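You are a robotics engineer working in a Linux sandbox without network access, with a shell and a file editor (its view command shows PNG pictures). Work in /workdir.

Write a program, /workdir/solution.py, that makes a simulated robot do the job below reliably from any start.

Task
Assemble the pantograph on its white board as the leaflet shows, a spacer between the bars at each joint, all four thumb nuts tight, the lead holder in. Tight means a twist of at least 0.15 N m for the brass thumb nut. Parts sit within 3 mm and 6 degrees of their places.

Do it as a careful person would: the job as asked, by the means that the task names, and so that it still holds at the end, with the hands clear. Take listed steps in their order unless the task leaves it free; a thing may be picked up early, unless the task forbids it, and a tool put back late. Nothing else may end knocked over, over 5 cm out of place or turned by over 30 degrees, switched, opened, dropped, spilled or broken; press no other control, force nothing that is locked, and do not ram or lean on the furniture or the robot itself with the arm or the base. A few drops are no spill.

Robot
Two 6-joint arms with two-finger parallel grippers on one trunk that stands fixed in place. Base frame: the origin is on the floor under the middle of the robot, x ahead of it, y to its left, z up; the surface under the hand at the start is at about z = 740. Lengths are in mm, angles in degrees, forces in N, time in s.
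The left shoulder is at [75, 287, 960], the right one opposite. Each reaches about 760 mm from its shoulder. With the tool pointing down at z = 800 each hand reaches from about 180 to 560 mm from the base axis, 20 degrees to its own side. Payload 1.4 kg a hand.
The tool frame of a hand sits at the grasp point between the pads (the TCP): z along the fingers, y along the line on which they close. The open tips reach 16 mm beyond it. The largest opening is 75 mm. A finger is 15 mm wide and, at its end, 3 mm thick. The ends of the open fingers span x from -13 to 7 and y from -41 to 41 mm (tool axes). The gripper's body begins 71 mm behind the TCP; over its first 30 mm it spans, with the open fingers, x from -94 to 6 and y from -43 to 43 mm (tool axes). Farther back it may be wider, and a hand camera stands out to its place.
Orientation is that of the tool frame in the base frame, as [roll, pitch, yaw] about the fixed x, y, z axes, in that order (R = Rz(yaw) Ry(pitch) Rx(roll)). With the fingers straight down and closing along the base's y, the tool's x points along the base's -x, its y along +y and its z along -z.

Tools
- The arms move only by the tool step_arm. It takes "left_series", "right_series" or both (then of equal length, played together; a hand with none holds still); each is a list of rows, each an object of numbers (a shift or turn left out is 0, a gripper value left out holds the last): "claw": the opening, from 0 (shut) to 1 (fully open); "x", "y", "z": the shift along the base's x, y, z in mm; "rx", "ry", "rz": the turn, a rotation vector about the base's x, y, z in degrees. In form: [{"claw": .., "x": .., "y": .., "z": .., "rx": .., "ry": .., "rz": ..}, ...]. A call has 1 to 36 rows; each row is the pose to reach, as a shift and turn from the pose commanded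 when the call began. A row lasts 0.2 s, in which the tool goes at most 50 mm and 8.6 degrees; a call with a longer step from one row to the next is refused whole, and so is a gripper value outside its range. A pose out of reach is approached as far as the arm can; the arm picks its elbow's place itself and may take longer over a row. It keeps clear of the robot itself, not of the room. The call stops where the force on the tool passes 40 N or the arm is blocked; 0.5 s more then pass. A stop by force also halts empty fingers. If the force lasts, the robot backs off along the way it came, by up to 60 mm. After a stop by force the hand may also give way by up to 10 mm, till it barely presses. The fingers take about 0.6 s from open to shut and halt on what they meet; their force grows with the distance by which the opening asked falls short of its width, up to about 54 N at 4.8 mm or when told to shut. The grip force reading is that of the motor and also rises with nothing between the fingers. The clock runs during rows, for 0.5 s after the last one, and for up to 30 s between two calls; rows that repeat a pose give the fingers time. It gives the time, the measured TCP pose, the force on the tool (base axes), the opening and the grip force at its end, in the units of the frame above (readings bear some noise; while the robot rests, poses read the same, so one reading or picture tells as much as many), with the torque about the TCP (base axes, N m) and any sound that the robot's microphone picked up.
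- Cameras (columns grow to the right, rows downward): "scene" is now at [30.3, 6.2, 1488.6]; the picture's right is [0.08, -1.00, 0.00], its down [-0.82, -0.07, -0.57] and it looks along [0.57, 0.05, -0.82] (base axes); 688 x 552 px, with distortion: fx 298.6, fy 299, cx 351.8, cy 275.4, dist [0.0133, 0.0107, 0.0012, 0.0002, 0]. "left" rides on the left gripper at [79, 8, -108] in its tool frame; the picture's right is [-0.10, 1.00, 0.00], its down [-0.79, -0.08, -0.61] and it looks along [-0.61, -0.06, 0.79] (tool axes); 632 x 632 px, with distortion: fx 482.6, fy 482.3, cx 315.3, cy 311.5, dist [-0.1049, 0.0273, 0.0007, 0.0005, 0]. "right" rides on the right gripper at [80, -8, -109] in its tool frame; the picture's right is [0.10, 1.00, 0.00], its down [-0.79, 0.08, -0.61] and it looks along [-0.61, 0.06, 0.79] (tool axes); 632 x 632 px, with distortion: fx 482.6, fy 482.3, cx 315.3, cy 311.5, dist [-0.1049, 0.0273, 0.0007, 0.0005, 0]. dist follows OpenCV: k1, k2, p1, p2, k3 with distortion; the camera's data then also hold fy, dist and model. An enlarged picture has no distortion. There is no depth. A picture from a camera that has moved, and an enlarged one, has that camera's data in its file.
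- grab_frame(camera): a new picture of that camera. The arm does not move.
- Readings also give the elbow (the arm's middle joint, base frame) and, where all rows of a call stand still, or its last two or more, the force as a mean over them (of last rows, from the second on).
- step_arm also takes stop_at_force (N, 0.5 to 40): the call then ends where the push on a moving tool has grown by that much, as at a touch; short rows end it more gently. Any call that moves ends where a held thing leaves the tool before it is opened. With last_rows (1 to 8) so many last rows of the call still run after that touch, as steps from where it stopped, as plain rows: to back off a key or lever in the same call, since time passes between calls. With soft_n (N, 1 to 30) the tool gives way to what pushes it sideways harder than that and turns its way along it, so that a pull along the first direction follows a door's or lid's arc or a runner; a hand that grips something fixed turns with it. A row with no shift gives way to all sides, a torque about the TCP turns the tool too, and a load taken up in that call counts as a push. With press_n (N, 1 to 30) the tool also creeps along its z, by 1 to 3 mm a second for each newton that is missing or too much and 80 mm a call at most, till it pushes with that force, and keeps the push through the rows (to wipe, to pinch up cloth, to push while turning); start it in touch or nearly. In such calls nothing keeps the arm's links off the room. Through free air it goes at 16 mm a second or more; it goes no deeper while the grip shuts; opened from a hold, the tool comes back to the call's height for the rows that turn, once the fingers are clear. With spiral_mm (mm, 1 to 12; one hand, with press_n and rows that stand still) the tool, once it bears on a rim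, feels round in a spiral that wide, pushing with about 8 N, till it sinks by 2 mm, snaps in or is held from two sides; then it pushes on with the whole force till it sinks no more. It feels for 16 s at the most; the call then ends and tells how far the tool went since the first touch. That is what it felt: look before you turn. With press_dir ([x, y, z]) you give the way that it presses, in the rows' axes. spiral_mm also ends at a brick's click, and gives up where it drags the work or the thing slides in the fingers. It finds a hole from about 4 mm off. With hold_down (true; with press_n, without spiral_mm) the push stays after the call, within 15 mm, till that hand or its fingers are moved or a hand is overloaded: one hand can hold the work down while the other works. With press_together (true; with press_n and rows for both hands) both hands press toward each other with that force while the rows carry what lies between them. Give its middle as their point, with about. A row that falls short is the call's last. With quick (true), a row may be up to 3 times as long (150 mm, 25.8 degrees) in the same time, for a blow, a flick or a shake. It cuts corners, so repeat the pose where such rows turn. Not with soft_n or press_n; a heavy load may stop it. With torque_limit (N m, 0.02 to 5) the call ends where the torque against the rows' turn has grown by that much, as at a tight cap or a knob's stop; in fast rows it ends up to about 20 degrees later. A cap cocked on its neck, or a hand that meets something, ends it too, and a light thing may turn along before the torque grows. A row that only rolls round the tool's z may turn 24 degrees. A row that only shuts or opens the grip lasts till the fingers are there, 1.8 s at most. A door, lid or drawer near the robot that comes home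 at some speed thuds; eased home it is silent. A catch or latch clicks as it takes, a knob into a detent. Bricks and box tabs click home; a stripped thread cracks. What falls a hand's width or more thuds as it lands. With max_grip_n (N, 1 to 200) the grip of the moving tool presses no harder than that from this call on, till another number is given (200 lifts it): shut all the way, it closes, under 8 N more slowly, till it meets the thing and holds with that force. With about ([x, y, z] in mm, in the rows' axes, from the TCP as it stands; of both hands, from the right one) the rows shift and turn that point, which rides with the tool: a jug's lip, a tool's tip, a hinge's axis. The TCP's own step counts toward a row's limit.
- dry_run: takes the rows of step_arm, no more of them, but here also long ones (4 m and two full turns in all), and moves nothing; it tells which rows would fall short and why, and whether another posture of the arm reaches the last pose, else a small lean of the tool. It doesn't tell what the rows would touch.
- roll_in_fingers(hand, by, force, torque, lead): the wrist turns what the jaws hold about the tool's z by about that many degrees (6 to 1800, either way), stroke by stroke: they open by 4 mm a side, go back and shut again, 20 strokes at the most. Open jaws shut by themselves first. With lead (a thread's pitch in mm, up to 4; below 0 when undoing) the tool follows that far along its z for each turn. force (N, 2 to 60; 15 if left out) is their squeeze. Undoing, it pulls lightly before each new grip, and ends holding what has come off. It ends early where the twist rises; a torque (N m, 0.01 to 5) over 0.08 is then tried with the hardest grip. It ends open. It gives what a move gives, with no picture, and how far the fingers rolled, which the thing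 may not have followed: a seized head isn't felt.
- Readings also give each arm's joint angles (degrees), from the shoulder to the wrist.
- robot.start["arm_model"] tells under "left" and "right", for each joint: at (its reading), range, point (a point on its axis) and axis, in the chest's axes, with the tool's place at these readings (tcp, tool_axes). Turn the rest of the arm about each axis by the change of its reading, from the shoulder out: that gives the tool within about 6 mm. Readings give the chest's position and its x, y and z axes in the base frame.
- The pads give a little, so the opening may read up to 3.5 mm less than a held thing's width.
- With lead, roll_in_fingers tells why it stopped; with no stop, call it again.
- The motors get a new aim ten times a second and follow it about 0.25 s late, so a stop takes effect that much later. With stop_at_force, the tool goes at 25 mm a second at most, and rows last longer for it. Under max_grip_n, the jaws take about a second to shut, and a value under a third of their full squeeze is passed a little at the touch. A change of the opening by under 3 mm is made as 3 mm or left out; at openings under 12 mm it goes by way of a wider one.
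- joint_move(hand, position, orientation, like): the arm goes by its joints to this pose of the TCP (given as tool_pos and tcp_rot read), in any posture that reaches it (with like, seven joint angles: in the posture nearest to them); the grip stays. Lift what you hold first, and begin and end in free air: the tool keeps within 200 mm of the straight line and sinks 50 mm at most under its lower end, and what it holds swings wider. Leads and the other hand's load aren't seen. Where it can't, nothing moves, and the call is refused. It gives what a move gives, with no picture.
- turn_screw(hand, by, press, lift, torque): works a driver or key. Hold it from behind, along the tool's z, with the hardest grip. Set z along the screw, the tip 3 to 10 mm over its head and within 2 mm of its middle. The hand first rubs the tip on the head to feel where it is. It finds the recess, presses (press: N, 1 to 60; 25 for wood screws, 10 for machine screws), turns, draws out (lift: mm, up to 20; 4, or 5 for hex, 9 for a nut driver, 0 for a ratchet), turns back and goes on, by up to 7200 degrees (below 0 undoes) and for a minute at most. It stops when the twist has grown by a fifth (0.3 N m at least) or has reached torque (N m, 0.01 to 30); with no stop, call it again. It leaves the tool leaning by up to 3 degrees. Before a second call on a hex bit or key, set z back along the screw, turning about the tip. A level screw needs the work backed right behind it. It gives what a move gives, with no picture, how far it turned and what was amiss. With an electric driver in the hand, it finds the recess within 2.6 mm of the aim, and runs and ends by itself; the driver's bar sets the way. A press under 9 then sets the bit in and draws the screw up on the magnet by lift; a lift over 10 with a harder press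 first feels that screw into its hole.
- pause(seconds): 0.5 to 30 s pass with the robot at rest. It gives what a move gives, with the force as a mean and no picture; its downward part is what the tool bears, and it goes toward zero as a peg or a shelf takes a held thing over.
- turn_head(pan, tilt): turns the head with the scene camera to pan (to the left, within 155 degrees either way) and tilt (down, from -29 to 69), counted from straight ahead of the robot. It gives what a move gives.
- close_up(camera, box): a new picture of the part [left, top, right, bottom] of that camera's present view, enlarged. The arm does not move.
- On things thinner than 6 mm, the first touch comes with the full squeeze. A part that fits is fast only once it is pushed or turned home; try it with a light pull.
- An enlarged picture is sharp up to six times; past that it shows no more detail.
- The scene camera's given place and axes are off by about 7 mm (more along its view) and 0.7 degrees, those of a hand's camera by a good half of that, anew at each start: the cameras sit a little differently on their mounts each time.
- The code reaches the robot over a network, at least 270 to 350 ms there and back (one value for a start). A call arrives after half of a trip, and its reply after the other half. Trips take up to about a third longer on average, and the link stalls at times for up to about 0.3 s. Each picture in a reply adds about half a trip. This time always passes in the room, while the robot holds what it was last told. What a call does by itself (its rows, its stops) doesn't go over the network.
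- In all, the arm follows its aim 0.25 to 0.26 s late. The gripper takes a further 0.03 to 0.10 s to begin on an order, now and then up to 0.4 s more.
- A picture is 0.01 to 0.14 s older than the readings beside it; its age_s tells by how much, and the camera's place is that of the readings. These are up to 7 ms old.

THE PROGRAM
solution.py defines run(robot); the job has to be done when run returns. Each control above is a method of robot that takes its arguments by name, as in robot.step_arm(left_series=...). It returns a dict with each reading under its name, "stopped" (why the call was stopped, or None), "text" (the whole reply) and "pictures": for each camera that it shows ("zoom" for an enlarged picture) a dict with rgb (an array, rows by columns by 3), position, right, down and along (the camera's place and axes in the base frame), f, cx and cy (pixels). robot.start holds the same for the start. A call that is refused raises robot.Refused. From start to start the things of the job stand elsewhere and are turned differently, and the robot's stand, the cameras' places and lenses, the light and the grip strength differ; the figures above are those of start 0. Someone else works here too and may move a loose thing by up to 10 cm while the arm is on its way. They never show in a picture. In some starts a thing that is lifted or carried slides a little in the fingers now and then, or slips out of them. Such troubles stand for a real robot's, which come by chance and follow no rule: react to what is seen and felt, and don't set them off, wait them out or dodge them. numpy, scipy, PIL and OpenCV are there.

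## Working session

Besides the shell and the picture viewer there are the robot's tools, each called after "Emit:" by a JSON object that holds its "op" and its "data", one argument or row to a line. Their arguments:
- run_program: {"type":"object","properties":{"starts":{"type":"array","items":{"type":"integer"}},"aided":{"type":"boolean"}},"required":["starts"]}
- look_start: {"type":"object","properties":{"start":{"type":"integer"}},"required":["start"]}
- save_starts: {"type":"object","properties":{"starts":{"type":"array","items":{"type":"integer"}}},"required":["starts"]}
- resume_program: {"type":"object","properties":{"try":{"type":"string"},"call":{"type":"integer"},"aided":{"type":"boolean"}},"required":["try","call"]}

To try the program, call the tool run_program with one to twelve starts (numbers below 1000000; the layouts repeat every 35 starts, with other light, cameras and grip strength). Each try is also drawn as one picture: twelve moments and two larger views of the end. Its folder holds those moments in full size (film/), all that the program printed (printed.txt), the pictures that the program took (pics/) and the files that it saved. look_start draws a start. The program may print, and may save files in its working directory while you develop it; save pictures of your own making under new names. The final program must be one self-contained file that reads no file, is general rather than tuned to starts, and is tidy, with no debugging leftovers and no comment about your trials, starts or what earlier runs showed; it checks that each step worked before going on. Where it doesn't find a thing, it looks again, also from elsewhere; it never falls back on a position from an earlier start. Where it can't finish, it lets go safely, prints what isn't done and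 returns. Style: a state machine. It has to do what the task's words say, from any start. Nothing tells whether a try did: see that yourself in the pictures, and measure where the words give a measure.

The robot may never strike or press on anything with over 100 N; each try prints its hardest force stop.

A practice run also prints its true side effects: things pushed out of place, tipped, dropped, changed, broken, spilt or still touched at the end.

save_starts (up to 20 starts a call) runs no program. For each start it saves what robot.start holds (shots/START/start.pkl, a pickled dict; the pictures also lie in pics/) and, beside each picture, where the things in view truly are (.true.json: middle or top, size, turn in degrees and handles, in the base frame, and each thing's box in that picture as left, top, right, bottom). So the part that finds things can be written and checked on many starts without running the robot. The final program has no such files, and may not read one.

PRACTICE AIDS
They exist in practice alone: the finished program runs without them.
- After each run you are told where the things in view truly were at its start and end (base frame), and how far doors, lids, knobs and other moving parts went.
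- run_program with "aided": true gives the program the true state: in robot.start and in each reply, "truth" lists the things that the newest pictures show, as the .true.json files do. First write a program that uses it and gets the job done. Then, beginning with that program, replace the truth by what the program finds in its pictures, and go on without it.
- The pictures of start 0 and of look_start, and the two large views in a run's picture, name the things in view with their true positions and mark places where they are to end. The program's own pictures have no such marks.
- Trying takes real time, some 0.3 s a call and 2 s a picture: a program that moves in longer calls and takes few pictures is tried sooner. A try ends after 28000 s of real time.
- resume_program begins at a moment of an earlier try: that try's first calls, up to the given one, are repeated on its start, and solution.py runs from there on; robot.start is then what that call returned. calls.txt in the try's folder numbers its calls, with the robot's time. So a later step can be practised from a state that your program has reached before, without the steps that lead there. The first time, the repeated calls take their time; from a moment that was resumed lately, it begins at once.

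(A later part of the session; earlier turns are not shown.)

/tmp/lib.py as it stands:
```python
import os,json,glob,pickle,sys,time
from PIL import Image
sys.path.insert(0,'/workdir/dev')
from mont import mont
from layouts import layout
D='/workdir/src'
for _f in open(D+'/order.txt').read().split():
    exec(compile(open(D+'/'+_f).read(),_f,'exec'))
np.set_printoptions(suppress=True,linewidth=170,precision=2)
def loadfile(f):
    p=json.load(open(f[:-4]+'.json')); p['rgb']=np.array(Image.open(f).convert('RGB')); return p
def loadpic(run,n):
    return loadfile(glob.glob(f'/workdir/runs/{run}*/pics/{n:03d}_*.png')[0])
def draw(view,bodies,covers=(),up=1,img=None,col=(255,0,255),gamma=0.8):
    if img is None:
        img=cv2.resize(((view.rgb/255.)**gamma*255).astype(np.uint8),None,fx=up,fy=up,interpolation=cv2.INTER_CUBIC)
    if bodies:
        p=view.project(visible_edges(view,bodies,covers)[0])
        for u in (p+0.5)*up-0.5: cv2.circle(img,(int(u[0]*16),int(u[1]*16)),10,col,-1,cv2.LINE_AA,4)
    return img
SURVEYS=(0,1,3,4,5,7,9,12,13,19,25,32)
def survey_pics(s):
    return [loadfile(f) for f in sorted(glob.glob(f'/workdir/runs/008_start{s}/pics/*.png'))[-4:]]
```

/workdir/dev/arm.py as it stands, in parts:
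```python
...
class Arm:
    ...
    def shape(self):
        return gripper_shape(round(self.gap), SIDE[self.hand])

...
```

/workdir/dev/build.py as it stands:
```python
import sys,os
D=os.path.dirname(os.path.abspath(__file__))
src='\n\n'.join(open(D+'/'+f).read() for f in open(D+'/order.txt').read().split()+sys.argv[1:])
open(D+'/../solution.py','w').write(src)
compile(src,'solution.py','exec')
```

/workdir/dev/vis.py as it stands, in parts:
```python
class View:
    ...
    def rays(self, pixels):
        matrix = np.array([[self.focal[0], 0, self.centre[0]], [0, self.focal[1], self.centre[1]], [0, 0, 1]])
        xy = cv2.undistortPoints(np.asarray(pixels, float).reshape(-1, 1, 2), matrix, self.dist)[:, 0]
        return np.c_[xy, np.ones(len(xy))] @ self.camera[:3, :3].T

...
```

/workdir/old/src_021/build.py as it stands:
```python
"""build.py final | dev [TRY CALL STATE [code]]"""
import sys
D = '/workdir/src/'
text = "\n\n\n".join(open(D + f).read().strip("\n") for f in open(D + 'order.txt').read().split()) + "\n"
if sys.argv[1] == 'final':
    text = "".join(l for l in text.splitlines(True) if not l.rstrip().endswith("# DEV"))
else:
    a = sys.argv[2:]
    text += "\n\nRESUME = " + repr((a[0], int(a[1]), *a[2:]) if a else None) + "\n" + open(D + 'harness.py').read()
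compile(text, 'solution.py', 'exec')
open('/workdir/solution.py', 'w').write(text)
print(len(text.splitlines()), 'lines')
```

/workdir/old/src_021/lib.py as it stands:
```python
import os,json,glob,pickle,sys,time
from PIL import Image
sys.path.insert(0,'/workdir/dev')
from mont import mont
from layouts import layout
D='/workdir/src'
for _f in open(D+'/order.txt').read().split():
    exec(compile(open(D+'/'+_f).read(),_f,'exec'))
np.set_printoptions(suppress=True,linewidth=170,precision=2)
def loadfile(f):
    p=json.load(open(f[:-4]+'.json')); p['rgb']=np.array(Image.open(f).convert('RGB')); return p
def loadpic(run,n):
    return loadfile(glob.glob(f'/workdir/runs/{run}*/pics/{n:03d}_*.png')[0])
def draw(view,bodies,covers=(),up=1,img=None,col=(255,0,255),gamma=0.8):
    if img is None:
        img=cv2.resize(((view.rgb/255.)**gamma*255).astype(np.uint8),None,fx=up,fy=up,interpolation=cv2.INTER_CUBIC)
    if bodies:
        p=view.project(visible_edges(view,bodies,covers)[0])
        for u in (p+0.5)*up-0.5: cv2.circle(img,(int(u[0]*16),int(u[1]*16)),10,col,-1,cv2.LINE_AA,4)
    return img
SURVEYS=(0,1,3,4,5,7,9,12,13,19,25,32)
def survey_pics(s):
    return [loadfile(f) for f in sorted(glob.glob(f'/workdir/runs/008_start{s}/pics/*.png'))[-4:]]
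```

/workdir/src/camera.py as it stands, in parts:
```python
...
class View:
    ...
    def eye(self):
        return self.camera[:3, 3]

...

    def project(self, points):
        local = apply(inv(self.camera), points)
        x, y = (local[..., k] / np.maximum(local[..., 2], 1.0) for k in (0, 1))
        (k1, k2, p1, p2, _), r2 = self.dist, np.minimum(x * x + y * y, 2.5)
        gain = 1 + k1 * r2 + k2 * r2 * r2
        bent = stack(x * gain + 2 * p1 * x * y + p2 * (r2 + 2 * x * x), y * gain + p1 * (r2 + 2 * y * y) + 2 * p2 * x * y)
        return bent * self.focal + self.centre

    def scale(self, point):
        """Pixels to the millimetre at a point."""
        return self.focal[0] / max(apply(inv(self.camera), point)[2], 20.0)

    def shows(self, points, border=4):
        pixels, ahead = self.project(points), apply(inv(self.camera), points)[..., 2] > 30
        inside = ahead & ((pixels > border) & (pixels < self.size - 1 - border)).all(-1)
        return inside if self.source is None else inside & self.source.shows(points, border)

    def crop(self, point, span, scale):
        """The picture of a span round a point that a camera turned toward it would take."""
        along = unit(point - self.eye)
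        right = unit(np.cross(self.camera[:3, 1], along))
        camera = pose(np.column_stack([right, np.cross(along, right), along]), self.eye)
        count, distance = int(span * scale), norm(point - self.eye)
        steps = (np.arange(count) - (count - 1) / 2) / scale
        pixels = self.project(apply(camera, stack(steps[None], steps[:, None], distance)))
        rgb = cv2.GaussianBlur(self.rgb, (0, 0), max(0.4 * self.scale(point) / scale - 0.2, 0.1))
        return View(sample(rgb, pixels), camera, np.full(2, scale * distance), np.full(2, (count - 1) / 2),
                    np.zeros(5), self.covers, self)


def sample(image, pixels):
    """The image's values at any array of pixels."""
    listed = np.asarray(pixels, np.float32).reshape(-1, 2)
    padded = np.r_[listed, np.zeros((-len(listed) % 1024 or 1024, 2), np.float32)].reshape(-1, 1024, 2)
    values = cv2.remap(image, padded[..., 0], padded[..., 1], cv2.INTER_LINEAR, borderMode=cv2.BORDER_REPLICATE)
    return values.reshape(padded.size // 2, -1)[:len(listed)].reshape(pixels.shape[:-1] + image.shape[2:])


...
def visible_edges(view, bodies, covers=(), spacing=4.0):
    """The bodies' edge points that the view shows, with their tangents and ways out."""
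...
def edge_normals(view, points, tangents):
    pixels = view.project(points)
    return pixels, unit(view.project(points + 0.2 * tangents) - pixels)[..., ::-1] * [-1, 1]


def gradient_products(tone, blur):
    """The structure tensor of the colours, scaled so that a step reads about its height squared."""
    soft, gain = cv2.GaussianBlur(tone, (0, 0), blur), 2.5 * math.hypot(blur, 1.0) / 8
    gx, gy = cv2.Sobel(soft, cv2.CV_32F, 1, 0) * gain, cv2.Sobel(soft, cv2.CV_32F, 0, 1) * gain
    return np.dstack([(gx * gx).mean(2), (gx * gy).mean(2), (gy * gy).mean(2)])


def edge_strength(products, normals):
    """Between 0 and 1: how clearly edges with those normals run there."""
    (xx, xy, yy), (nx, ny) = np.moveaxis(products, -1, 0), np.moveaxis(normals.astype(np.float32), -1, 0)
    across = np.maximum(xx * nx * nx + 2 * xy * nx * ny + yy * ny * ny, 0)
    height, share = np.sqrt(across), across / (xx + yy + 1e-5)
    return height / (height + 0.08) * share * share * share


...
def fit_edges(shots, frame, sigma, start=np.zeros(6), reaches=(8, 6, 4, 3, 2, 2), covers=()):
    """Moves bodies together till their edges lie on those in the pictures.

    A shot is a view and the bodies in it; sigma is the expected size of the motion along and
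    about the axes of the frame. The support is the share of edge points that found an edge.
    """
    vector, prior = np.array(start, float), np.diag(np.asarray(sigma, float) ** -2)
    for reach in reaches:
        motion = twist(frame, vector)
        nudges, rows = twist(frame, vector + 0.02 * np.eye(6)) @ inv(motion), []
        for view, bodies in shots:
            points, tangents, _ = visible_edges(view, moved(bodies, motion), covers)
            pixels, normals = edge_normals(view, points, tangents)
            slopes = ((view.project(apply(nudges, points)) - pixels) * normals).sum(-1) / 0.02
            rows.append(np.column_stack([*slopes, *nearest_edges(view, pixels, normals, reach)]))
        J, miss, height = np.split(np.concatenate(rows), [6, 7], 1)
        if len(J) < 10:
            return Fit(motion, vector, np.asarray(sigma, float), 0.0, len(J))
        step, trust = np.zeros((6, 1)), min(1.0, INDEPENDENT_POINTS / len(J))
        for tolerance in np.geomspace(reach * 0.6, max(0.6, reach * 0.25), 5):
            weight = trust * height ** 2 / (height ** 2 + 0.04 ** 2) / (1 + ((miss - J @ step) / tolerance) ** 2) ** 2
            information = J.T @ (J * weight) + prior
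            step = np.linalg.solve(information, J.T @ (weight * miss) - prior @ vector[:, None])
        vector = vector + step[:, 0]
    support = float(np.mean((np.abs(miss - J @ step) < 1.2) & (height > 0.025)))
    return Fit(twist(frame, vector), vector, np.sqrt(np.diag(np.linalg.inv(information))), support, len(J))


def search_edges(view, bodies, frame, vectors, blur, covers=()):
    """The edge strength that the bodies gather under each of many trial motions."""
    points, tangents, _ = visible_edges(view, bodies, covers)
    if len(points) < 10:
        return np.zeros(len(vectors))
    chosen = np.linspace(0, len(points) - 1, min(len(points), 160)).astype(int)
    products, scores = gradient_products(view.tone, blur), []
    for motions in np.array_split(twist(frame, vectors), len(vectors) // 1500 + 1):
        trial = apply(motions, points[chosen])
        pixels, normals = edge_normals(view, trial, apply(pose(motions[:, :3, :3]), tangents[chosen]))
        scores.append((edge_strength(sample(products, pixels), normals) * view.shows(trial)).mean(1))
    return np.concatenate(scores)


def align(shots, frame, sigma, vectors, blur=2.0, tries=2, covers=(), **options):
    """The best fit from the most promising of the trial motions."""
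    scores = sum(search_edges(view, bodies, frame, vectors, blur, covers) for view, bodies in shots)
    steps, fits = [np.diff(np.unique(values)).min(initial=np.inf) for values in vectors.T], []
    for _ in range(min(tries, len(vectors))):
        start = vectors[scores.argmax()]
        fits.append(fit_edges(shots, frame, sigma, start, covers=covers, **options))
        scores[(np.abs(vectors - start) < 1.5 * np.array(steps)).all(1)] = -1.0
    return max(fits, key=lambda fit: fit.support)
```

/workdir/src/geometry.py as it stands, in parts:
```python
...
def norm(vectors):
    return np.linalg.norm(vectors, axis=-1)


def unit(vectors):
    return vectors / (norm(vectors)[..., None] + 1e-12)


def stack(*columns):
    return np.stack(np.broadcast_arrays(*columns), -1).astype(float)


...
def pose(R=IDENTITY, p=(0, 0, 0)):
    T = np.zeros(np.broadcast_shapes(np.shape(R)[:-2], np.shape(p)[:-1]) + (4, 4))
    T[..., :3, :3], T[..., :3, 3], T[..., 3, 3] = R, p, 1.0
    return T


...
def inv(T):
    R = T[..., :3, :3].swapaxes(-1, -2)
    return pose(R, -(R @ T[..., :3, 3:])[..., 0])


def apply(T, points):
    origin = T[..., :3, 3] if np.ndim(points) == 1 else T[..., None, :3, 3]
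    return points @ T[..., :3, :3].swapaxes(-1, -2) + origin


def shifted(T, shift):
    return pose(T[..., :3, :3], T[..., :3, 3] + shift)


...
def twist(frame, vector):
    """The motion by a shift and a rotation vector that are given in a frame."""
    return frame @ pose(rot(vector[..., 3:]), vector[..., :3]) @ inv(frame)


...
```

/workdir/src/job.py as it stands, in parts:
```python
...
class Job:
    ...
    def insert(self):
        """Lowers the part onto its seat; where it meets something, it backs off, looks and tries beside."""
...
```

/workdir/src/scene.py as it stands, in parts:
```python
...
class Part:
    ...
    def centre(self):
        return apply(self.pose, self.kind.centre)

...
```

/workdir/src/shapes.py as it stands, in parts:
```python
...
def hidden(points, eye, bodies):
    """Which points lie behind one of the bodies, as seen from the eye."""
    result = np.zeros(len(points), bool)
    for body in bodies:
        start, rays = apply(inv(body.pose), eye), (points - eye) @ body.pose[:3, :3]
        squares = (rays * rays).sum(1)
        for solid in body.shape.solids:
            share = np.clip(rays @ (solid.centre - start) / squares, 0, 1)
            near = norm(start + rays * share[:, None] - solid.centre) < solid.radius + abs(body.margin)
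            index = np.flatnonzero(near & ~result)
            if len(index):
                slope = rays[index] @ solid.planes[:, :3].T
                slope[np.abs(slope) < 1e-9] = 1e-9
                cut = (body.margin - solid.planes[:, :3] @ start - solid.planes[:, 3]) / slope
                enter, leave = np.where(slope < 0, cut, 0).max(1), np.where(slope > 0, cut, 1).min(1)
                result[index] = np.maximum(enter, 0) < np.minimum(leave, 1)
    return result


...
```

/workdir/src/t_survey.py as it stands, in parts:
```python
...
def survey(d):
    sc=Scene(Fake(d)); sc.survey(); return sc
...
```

```bash
cd /workdir; cat > /tmp/prof.py <<'EOF'
import sys; sys.path.insert(0,'/workdir/src')
import time,resource
from t_survey import *
if len(sys.argv)>2: cv2.setNumThreads(1)
import cProfile,pstats
t=time.time();c=time.process_time(); pr=cProfile.Profile(); pr.enable(); survey('/workdir/runs/024_start52'); pr.disable()
r=resource.getrusage(0); print('wall',time.time()-t,'cpu',time.process_time()-c,'sys',r.ru_stime,'rss',r.ru_maxrss//1024)
pstats.Stats(pr).sort_stats('cumtime').print_stats(int(sys.argv[1]))
EOF
python3 /tmp/prof.py 30 | cut -c1-120 | grep -v "^$"; OPENBLAS_NUM_THREADS=1 python3 /tmp/prof.py 0 1 | head -1; uptime
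```

```text
wall 88.47638297080994 cpu 93.961603766 sys 2.117706 rss 225
         2390402 function calls (2380558 primitive calls) in 88.451 seconds
   Ordered by: cumulative time
   List reduced from 697 to 30 due to restriction <30>
   ncalls  tottime  percall  cumtime  percall filename:lineno(function)
        1    0.000    0.000   88.476   88.476 /workdir/src/t_survey.py:12(survey)
        1    0.007    0.007   88.284   88.284 scene.py:133(survey)
        9    0.006    0.001   45.369    5.041 scene.py:171(discover)
        7    0.115    0.016   42.618    6.088 camera.py:183(align)
       33    0.003    0.000   40.923    1.240 {built-in method builtins.sum}
       14    0.020    0.001   40.921    2.923 camera.py:185(<genexpr>)
        7    0.248    0.035   40.901    5.843 camera.py:169(search_edges)
    13489   16.592    0.001   32.636    0.002 camera.py:33(project)
9897/2448    0.057    0.000   29.627    0.012 {built-in method builtins.sorted}
       17    0.028    0.002   28.639    1.685 scene.py:232(recognise)
        1    0.001    0.001   26.825   26.825 scene.py:86(find_board)
     2110    2.038    0.001   22.051    0.010 camera.py:99(edge_normals)
4133/2184    1.484    0.000   15.875    0.007 camera.py:45(shows)
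        2    0.001    0.000   15.719    7.860 scene.py:106(find_mat)
     1480    0.050    0.000   15.108    0.010 scene.py:241(<genexpr>)
     1528    1.451    0.001   14.949    0.010 scene.py:276(best)
     1177    0.013    0.000   14.495    0.012 scene.py:181(<genexpr>)
       27    0.802    0.030   14.482    0.536 scene.py:208(proposals)
    36349   10.532    0.000   10.604    0.000 geometry.py:72(apply)
     2088    5.702    0.003   10.091    0.005 shapes.py:113(hidden)
       37    0.084    0.002    9.543    0.258 scene.py:266(__init__)
       51    0.006    0.000    8.165    0.160 scene.py:236(<genexpr>)
     2023    0.391    0.000    6.499    0.003 camera.py:86(visible_edges)
     7180    0.340    0.000    6.297    0.001 camera.py:63(sample)
     1694    5.622    0.003    6.190    0.004 camera.py:111(edge_strength)
      423    5.858    0.014    5.858    0.014 {filter2D}
    69247    5.840    0.000    5.840    0.000 {method 'reduce' of 'numpy.ufunc' objects}
    40467    5.711    0.000    5.711    0.000 camera.py:35(<genexpr>)
      151    0.354    0.002    5.554    0.037 camera.py:141(fit_edges)
    17245    0.315    0.000    4.121    0.000 geometry.py:35(stack)
wall 68.99098467826843 cpu 68.959710579 sys 1.547617 rss 223
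 03:33:07 up  6:57,  0 users,  load average: 1.12, 1.65, 3.25
```

```bash
cd /workdir; python3 - <<'EOF'
p='src/geometry.py'; s=open(p).read()
old=s[s.index("def apply(T, points):"):s.index("def shifted(")]
new='''def apply(T, points):
    """The points as carried by a pose, or by each pose of a stack."""
    carried = T[..., :3, :3].reshape(-1, 3) @ np.reshape(points, (-1, 3)).T + T[..., :3, 3].reshape(-1, 1)
    return np.moveaxis(carried.reshape(T.shape[:-2] + (3,) + np.shape(points)[:-1]), T.ndim - 2, -1)


'''
s=s.replace(old,new)
s=s.replace("    return np.linalg.norm(vectors, axis=-1)","    return np.sqrt(np.einsum(\"...i,...i\", vectors, vectors))")
open(p,'w').write(s)

p='src/camera.py'; s=open(p).read()
old=s[s.index("    def project(self, points):"):s.index("    def scale(self")]
new='''    def project(self, points):
        """The pixels of points; those behind the camera come to lie far outside the picture."""
        x, y, z = np.moveaxis(apply(inv(self.camera), points), -1, 0).astype(np.float32)
        x, y = np.where(z > 30, x / np.maximum(z, 30), 9), y / np.maximum(z, 30)
        if self.dist.any():
            (k1, k2, p1, p2, _), r2 = self.dist.tolist(), np.minimum(x * x + y * y, 2.5)
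            gain = 1 + (k1 + k2 * r2) * r2 + 2 * (p1 * y + p2 * x)
            x, y = x * gain + p2 * r2, y * gain + p1 * r2
        return np.stack([x * self.focal[0] + self.centre[0], y * self.focal[1] + self.centre[1]], -1)

'''
s=s.replace(old,new)
old=s[s.index("    def shows(self, points"):s.index("    def crop(")]
new='''    def frames(self, pixels, border=4):
        (u, v), (width, height) = np.moveaxis(pixels, -1, 0), self.size - 1 - border
        return (u > border) & (v > border) & (u < width) & (v < height)

    def shows(self, points, border=4):
        inside = self.frames(self.project(points), border)
        return inside if self.source is None else inside & self.source.shows(points, border)

'''
s=s.replace(old,new)
s=s.replace("    return pixels, unit(view.project(points + 0.2 * tangents) - pixels)[..., ::-1] * [-1, 1]","    return pixels, unit(view.project(points + 0.5 * tangents) - pixels)[..., ::-1] * [-1, 1]")
old=s[s.index("def search_edges("):s.index("def align(")]
new='''def search_edges(view, bodies, frame, vectors, blur, covers=()):
    """The edge strength that the bodies gather under trial motions; a few edge points weed out the poor ones first."""
    points, tangents, _ = visible_edges(view, bodies, covers)
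    products, motions, left = gradient_products(view.tone, blur), twist(frame, vectors), np.arange(len(vectors))
    for count in (48, 200):
        scores, some = np.zeros(len(vectors)), np.linspace(0, len(points) - 1, min(len(points), count)).astype(int)
        for batch in np.array_split(left, len(left) * count // 30000 + 1) if len(points) >= 10 else ():
            trial = apply(motions[batch], points[some])
            pixels, normals = edge_normals(view, trial, apply(pose(motions[batch, :3, :3]), tangents[some]))
            scores[batch] = (edge_strength(sample(products, pixels), normals) * view.frames(pixels)).mean(1)
        left = np.argsort(-scores)[:len(vectors) // 15 + 100]
    return scores


'''
s=s.replace(old,new)
s=s.replace("twist(frame, vector + 0.02 * np.eye(6))","twist(frame, vector + 0.05 * np.eye(6))").replace("* normals).sum(-1) / 0.02","* normals).sum(-1) / 0.05")
open(p,'w').write(s)

p='src/shapes.py'; s=open(p).read()
old=s[s.index("    result = np.zeros(len(points), bool)"):s.index("            if len(index):")]
new='''    result, distances, ways = np.zeros(len(points), bool), norm(points - eye), unit(points - eye)
    for body in bodies:
        start = apply(inv(body.pose), eye)
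        for solid in body.shape.solids:
            offset, radius = solid.centre - start, solid.radius + abs(body.margin)
            grazing = math.sqrt(offset @ offset - radius ** 2) if offset @ offset > radius ** 2 else -np.inf
            index = np.flatnonzero((ways @ (body.pose[:3, :3] @ offset) > grazing) & ~result)
'''
s=s.replace(old,new)
s=s.replace("                slope = rays[index] @ solid.planes[:, :3].T\n","                slope = ways[index] @ (body.pose[:3, :3] @ solid.planes[:, :3].T)\n")
s=s.replace("result[index] = np.maximum(enter, 0) < np.minimum(leave, 1)","result[index] = np.maximum(enter, 0) < np.minimum(leave, distances[index])")
s=s.replace("np.where(slope > 0, cut, 1).min(1)","np.where(slope > 0, cut, np.inf).min(1)")
open(p,'w').write(s)
EOF
grep -n "apply(" src/{scene,planner,sight,job,kinds,arm,shapes}.py | grep -v "^src/job.*DEV" | wc -l; python3 /tmp/prof.py 24 | cut -c1-120 | grep -v "^$"
```

```text
30
wall 69.63542556762695 cpu 80.098067491 sys 0.9092119999999999 rss 216
         3491351 function calls (3449194 primitive calls) in 69.602 seconds
   Ordered by: cumulative time
   List reduced from 704 to 24 due to restriction <24>
   ncalls  tottime  percall  cumtime  percall filename:lineno(function)
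        1    0.000    0.000   69.635   69.635 /workdir/src/t_survey.py:12(survey)
        1    0.007    0.007   69.339   69.339 scene.py:133(survey)
        9    0.007    0.001   54.381    6.042 scene.py:171(discover)
61280/21518    0.215    0.000   40.834    0.002 {built-in method builtins.sorted}
       17    0.034    0.002   36.220    2.131 scene.py:232(recognise)
     1480    0.067    0.000   24.296    0.016 scene.py:241(<genexpr>)
     1528    2.080    0.001   24.136    0.016 scene.py:276(best)
     1178    0.003    0.000   16.440    0.014 scene.py:181(<genexpr>)
       27    1.099    0.041   16.437    0.609 scene.py:208(proposals)
        7    0.111    0.016   14.560    2.080 camera.py:188(align)
       33    0.002    0.000   12.351    0.374 {built-in method builtins.sum}
       14    0.000    0.000   12.348    0.882 camera.py:190(<genexpr>)
        7    0.327    0.047   12.348    1.764 camera.py:174(search_edges)
    13779    3.689    0.000   11.970    0.001 camera.py:33(project)
        1    0.001    0.001    9.328    9.328 scene.py:86(find_board)
     2023    0.597    0.000    9.144    0.005 camera.py:91(visible_edges)
      423    8.738    0.021    8.738    0.021 {filter2D}
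     7373    0.531    0.000    8.660    0.001 camera.py:68(sample)
    32892    4.470    0.000    7.825    0.000 geometry.py:72(apply)
     2303    1.103    0.000    7.625    0.003 camera.py:104(edge_normals)
      151    0.472    0.003    7.457    0.049 camera.py:146(fit_edges)
     4578    1.389    0.000    6.242    0.001 scene.py:286(<genexpr>)
     2088    3.243    0.002    5.824    0.003 shapes.py:113(hidden)
     1887    5.140    0.003    5.648    0.003 camera.py:116(edge_strength)
```

```bash
cd /workdir; cat src/t_board.py src/t_load.py | head -40; (timeout 200 python3 src/t_board.py 021_start23 2>&1 | head -12 | cut -c1-170 &  timeout 200 python3 src/t_load.py 021_start23 2>&1 | head -12 | cut -c1-170; wait)
```

```text
import sys; sys.path.insert(0,'/workdir/src')
import lib
from lib import *
np.set_printoptions(precision=1)
for run in sys.argv[1:]:
  last=None
  for c in cases(run):
    if c['by']!='sight_board' or c['state']!='INSERT': continue
    sc,arm,part=case(c); seat=GOALS[c['goal']].seat
    if c['goal']!=last: ref=sc.board; print(GOALS[c['goal']].name,c['hand'],round(180-tilt(arm.pose)))
    last=c['goal']
    view,covers=arm.look(),sc.bodies()+([arm.carried] if arm.load else [])
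    out=[]
    for sigma in ([4,4,2,.3,.3,1.5],[4,4,.15,.03,.03,1.5],[4,4,.05,.01,.01,1.5]):
        fit=refit(view,sc.assembly(),pose(p=stack(*arm.pose[:2,3],BOARD_TOP)),sigma,grid((8,1),(8,1),0,0,0,(2,.5)),covers)
        d=difference(fit.motion@sc.board@seat,ref@seat); out.append(f'{d} {fit.support:.2f}')
    print('  ',c['call'],round(arm.pose[2,3]),*out,sep=' | ',flush=True)
import sys; sys.path.insert(0,'/workdir/src')
import lib
from lib import *
np.set_printoptions(precision=1)
for run in sys.argv[1:]:
  prev=None
  for c in cases(run):
    if c['load'] is None or c['state'] not in('INSERT','FETCH','LAY_DOWN'): continue
    sc,arm,part=case(c); kind=part.kind
    if c['by']=='sight_board' and not kind.long: continue
    if c['state']=='FETCH': cur=first=c['load']; print(kind.name,c['hand'],round(180-tilt(arm.pose@inv(arm.pose)@inv(c['grasp'][0]))),c['grasp'][1])
    arm.load.pose=cur
    view=arm.look(); frame=arm.pose@pose(p=11*EZ); step=min(4.0,240/kind.span)
    near=refit(view,[arm.carried],frame,[1.2,.7,1.2,1.5,3,1.5],grid((2,1),(1,1),(2,1),0,0,0))
    wide=refit(view,[arm.carried],frame,[4,2,4,4,10,4],grid((7,1),(1,1),(7,1),0,(12,step),0))
    fit=wide if wide.support>near.support+.15 else near
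    cur=inv(arm.pose)@fit.motion@arm.carried.pose
    print('  ',c['call'],near.vector,f'{near.support:.2f}','|',wide.vector,f'{wide.support:.2f}','W' if fit is wide else '','| total',difference(cur,first),flush=True)
green pencil socket right 0 20
   62 [-0.9 -0.1 -0.4  0.2 -0.1 -0.3] 0.70 | [-1.3 -0.2  0.2  0.8  0.3  0.7] 0.78  | total [-0.9 -0.2 -0.4  0.2 -0.1 -0.3]
   65 [-0.6 -0.1  0.8  0.3  0.6  0.3] 0.83 | [-0.8 -0.   1.1  0.3  0.7  0.2] 0.78  | total [-1.3 -0.4  0.3  0.5  0.4 -0. ]
   68 [ 0.4 -0.1 -0.4  0.1  0.1 -0.4] 0.75 | [ 1.  -0.2 -1.4  0.2 -0.7 -0. ] 0.89  | total [-0.9 -0.5 -0.1  0.7  0.5 -0.5]
red tracer pivot right 28 6
   83 [-0.  -0.1 -0.8 -0.3  0.1 -0.5] 0.79 | [ 0.  -0.1 -1.  -0.6  0.1 -0.6] 0.79  | total [-0.  -0.  -0.8 -0.3  0.1 -0.5]
   86 [-0.6  0.1  0.4  0.8  1.2  0.4] 0.69 | [-1.3  0.2  1.6  1.   2.5  0.3] 0.84  | total [-0.1 -0.2 -0.7  0.5  1.3 -0.1]
   89 [-0.3  0.1  0.4  0.3  0.8  0.4] 0.72 | [-1.1 -0.1  1.6 -0.2  2.1  0.8] 0.83  | total [-0.1 -0.2 -0.5  0.8  2.2  0.3]
   99 [0.1 0.1 0.1 0.4 0.9 0.2] 0.76 | [-0.1 -0.1  0.2  0.1  1.3  0.6] 0.72  | total [ 0.4 -0.2 -0.7  1.2  3.1  0.5]
black pivot right 40 6
   114 [-0.1 -0.3  0.2 -0.8  2.7 -0.9] 0.68 | [ 0.  -0.7  0.5 -1.7  0.6  0. ] 0.70  | total [ 0.9 -0.3 -0.8 -0.8  2.7 -0.9]
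   117 [-0.1 -0.   0.1 -0.3  0.5 -0.2] 0.78 | [ 0.2 -0.5  0.3 -1.  -2.5  1. ] 0.75  | total [ 1.  -0.3 -0.9 -1.1  3.2 -1.1]
green pencil socket in the pencil pocket right 1
   | 64 | 838 | [-0.2  0.6  0.1 -0.  -0.   0.2] 0.78 | [-0.3  0.6  0.  -0.   0.   0.2] 0.78 | [-0.3  0.6  0.  -0.   0.   0.2] 0.78
   | 67 | 799 | [-0.   0.1 -0.8 -0.1  0.   0.1] 0.92 | [ 0.2 -0.2 -0.  -0.   0.   0.1] 0.73 | [ 0.2 -0.2 -0.  -0.   0.   0.1] 0.73
red tracer pivot in the tracer pocket right 28
   | 85 | 840 | [-1.   1.2  0.2 -0.  -0.1  0.2] 0.87 | [-0.9  1.3  0.   0.  -0.   0.2] 0.87 | [-0.9  1.3  0.   0.  -0.   0.2] 0.87
   | 88 | 803 | [ 0.6 -0.3 -0.5 -0.   0.  -0.1] 0.86 | [ 0.4 -0.9 -0.  -0.   0.  -0.1] 0.81 | [ 0.4 -0.9 -0.  -0.   0.  -0.1] 0.81
   | 98 | 796 | [ 0.1  1.1  0.2 -0.  -0.   0.1] 0.82 | [ 0.1  1.2  0.   0.  -0.   0.1] 0.84 | [ 0.1  1.3  0.   0.  -0.   0.1] 0.84
black pivot in the top pocket right 40
   | 116 | 844 | [-0.8 -1.3 -0.5  0.   0.   0. ] 0.99 | [-1.4 -1.7 -0.  -0.   0.  -0. ] 0.99 | [-1.4 -1.7 -0.  -0.   0.  -0. ] 0.99
   | 119 | 802 | [ 0.2 -2.7 -0.7  0.1  0.1 -0.1] 0.97 | [-1.1 -3.3 -0.  -0.   0.  -0.2] 0.95 | [-1.1 -3.3 -0.  -0.   0.  -0.2] 0.94
black pivot in the left pocket right 41
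   | 137 | 844 | [-0.6  0.1  0.1 -0.  -0.  -0.1] 0.91 | [-0.5  0.2  0.  -0.  -0.  -0.1] 0.91 | [-0.5  0.2  0.  -0.  -0.  -0.1] 0.90
```

```bash
cd /workdir; ls; ls src; wc -l src/*.py; cat src/build.py; cat src/harness.py
```

```text
cases
dev
exp
old
pics
runs
shots
solution.py
src
start0
arm.py
build.py
camera.py
geometry.py
harness.py
job.py
kinds.py
lib.py
order.txt
ovs.py
parts.py
planner.py
scene.py
shapes.py
sight.py
t_board.py
t_far.py
t_hard.py
t_job.py
t_load.py
t_mount.py
t_plan.py
t_scenes.py
t_survey.py
t_view.py
   198 src/arm.py
    12 src/build.py
   196 src/camera.py
   166 src/geometry.py
   150 src/harness.py
   338 src/job.py
   205 src/kinds.py
    41 src/lib.py
    13 src/ovs.py
    94 src/parts.py
   128 src/planner.py
   291 src/scene.py
   167 src/shapes.py
    93 src/sight.py
    17 src/t_board.py
    18 src/t_far.py
    25 src/t_hard.py
    53 src/t_job.py
    18 src/t_load.py
    13 src/t_mount.py
    63 src/t_plan.py
    22 src/t_scenes.py
    27 src/t_survey.py
    16 src/t_view.py
  2364 total
"""build.py final | dev [TRY CALL STATE [code]]"""
import os, sys
D = '/workdir/src/'
text = "\n\n\n".join(open(D + f).read().strip("\n") for f in open(D + 'order.txt').read().split()) + "\n"
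if sys.argv[1] == 'final':
    text = "".join(l for l in text.splitlines(True) if not l.rstrip().endswith("# DEV"))
else:
    a = sys.argv[2:]
    text += "\n\nRESUME = " + repr((a[0], int(a[1]), *a[2:]) if a else None) + f"\nSTOP = {os.environ.get('STOP')!r}\n" + open(D + 'harness.py').read()
compile(text, 'solution.py', 'exec')
open('/workdir/solution.py', 'w').write(text)
print(len(text.splitlines()), 'lines')
import pickle as _pickle
import glob as _glob
import traceback as _traceback
import time as _time


class Spy:
    """Dev only: counts calls, keeps a log, saves and loads checkpoints."""
    def __init__(self, robot):
        self._robot, self.calls, self.start, self.Refused = robot, RESUME[1] if RESUME else 0, robot.start, robot.Refused
        self.troubles = 0
        self.file, self.raw = open("log.txt", "a"), open("raw.txt", "a")
        self.now, self.last_truth, self.reply, self.t0 = robot.start.get("time_s", 0), [], robot.start, _time.time()

    def __getattr__(self, name):
        if name.startswith("__"):
        method = getattr(self._robot, name)
        def call(**k):
            self.calls += 1
            reply = method(**k)
            self.now = reply.get("time_s", self.now)
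            if name in ("grab_frame", "close_up"):
                self.last_truth = reply.get("truth", [])
            else:
                self.reply = reply
            plain = ("time_s", "chest", "head pan") + tuple(h + k for h in ("left", "right") for k in (
                "_tool_pos", "_tcp_rot", "_wrist_force", "_mean force", "_ft_torque", "_finger_gap", "_grip_force", "_joint angles", "_elbow", " joints allow"))
            odd = [l for l in reply["text"].split("\n") if l.strip() and not l.startswith(plain + ("stops so far",)) and "torque grew" not in l] if name not in ("grab_frame", "close_up") else []
            if odd:
                log("TEXT", name, odd)
            hands = [h for h in ("left", "right") if h + "_series" in k or k.get("hand") == h]
            print(self.calls, self.now, name, {q: (len(v) if q.endswith("series") else v) for q, v in k.items()},
                  *[reply.get(h + q) for h in hands for q in ("_tool_pos", "_tcp_rot", "_wrist_force", "_ft_torque", "_finger_gap", "_grip_force")], file=self.raw, flush=True)
            return reply
        return call


def log(*a):
    np.set_printoptions(suppress=True, linewidth=250, precision=1)
    a = [round(float(v), 2) if isinstance(v, (float, np.floating)) else v for v in a]
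    print(f"[{SPY.calls} {SPY.now:.0f}s]", *a, file=SPY.file, flush=True)


def status(arm):
    return "F" + str(SPY.reply.get(arm.hand + "_wrist_force")) + " T" + str(SPY.reply.get(arm.hand + "_ft_torque")) + f" gap {arm.gap}"


def versus(T, kind):
    """The estimate minus the truth, both relative to the board."""
    try:
        skin = kind.shape.skin
        centre = apply(T, (skin.min(0) + skin.max(0)) / 2)
        board = [t for t in SPY.last_truth if t["name"] == "pantograph board"]
        if board:
            SPY.board = flat(*board[0]["centre"][:2], BOARD_TOP, board[0]["yaw"] + 90)
        things = [t for t in SPY.last_truth if t["name"].split()[-1] == kind.name.split()[-1]]
        if not things:
            return ""
        centre = apply(SPY.board @ inv(SPY.job.scene.board), centre)
        t = min(things, key=lambda t: norm(centre - t["centre"]))
        return f"truth {t['centre']} tilt {t['tilt']} yaw {t['yaw']} d {(centre - t['centre']).round(1)} mytilt {tilt(T):.1f}"
    except Exception as e:
        return ""


def _names():
    named = {id(v): k for k, v in globals().items() if isinstance(v, (Shape, Kind)) or isinstance(v, type) and v.__module__ == Spy.__module__}
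    named.update({id(g): f"GOALS[{i}]" for i, g in enumerate(GOALS)})
    named.update({id(v.shape): f"{k}.shape" for k, v in globals().items() if isinstance(v, Kind)})
    named.update({id(s): f"State.{s.name}" for s in State})
    return named


def checkpoint(job):
    SPY.job = job
    log("==", job.state.name, f"real {_time.time() - SPY.t0:.0f} cpu {_time.process_time():.0f}")
    named = _names()
    class P(_pickle.Pickler):
        def persistent_id(self, o):
            if isinstance(o, Spy):
                return "SPY"
            if id(o) in named:
                return named[id(o)]
            if isinstance(o, Relief):
                return "None"
            if isinstance(o, np.ndarray) and o.ndim == 3 and o.shape[0] > 400 and o.shape[1] > 400:
                return f"np.zeros({o.shape}, np.uint8)"
    with open(f"state_{SPY.calls:04d}_{job.state.name}.pkl", "wb") as f:
        P(f).dump(job)
    SPY.troubles += job.state is State.RECOVER
    if job.state.name == STOP or SPY.troubles > 9 or _time.time() - SPY.t0 > 7200:
        raise Enough()


class Enough(Exception):
    pass


def load_state(path):
    class U(_pickle.Unpickler):
        def persistent_load(self, key):
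            return eval(key)
    job = U(open(path, "rb")).load()
    if job.route is not None:
        job.route.relief = job.scene.relief(job.route.part)
    return job


class Runner:
    def __init__(self, job):
        self.job = job

    def run(self):
        try:
            self.job.run()
        except Enough:
            log("STOPPED")
        except Exception:
            log("CRASH", _traceback.format_exc())
            raise
        log("END", [g.name for g in self.job.open_goals()])


def resume(robot):
    if not RESUME:
        return Runner(Job(robot))
    job = load_state(sorted(_glob.glob(f"/workdir/runs/{RESUME[0]}/state_{RESUME[1]:04d}_{RESUME[2]}*.pkl"))[0])
    if RESUME[3:]:
        globals()["job"] = job
        SPY.job = job
        try:
            exec(open(RESUME[3]).read() if RESUME[3].endswith(".py") else RESUME[3], globals())
        except Exception:
            log("CRASH", _traceback.format_exc())
            job.state = State.DONE
    return Runner(job)


def spy(robot):
    global SPY
    SPY = Spy(robot)
    return SPY


def overlay(view, things, covers=(), name=""):
    img = ((view.rgb / 255.) ** 0.8 * 255).astype(np.uint8)
    for u in view.project(visible_edges(view, things, covers)[0]):
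        cv2.circle(img, (int(u[0] * 16), int(u[1] * 16)), 12, (255, 0, 255), -1, cv2.LINE_AA, 4)
    cv2.imwrite(f"ov_{SPY.calls:04d}{name}.jpg", img[..., ::-1], [cv2.IMWRITE_JPEG_QUALITY, 80])
```

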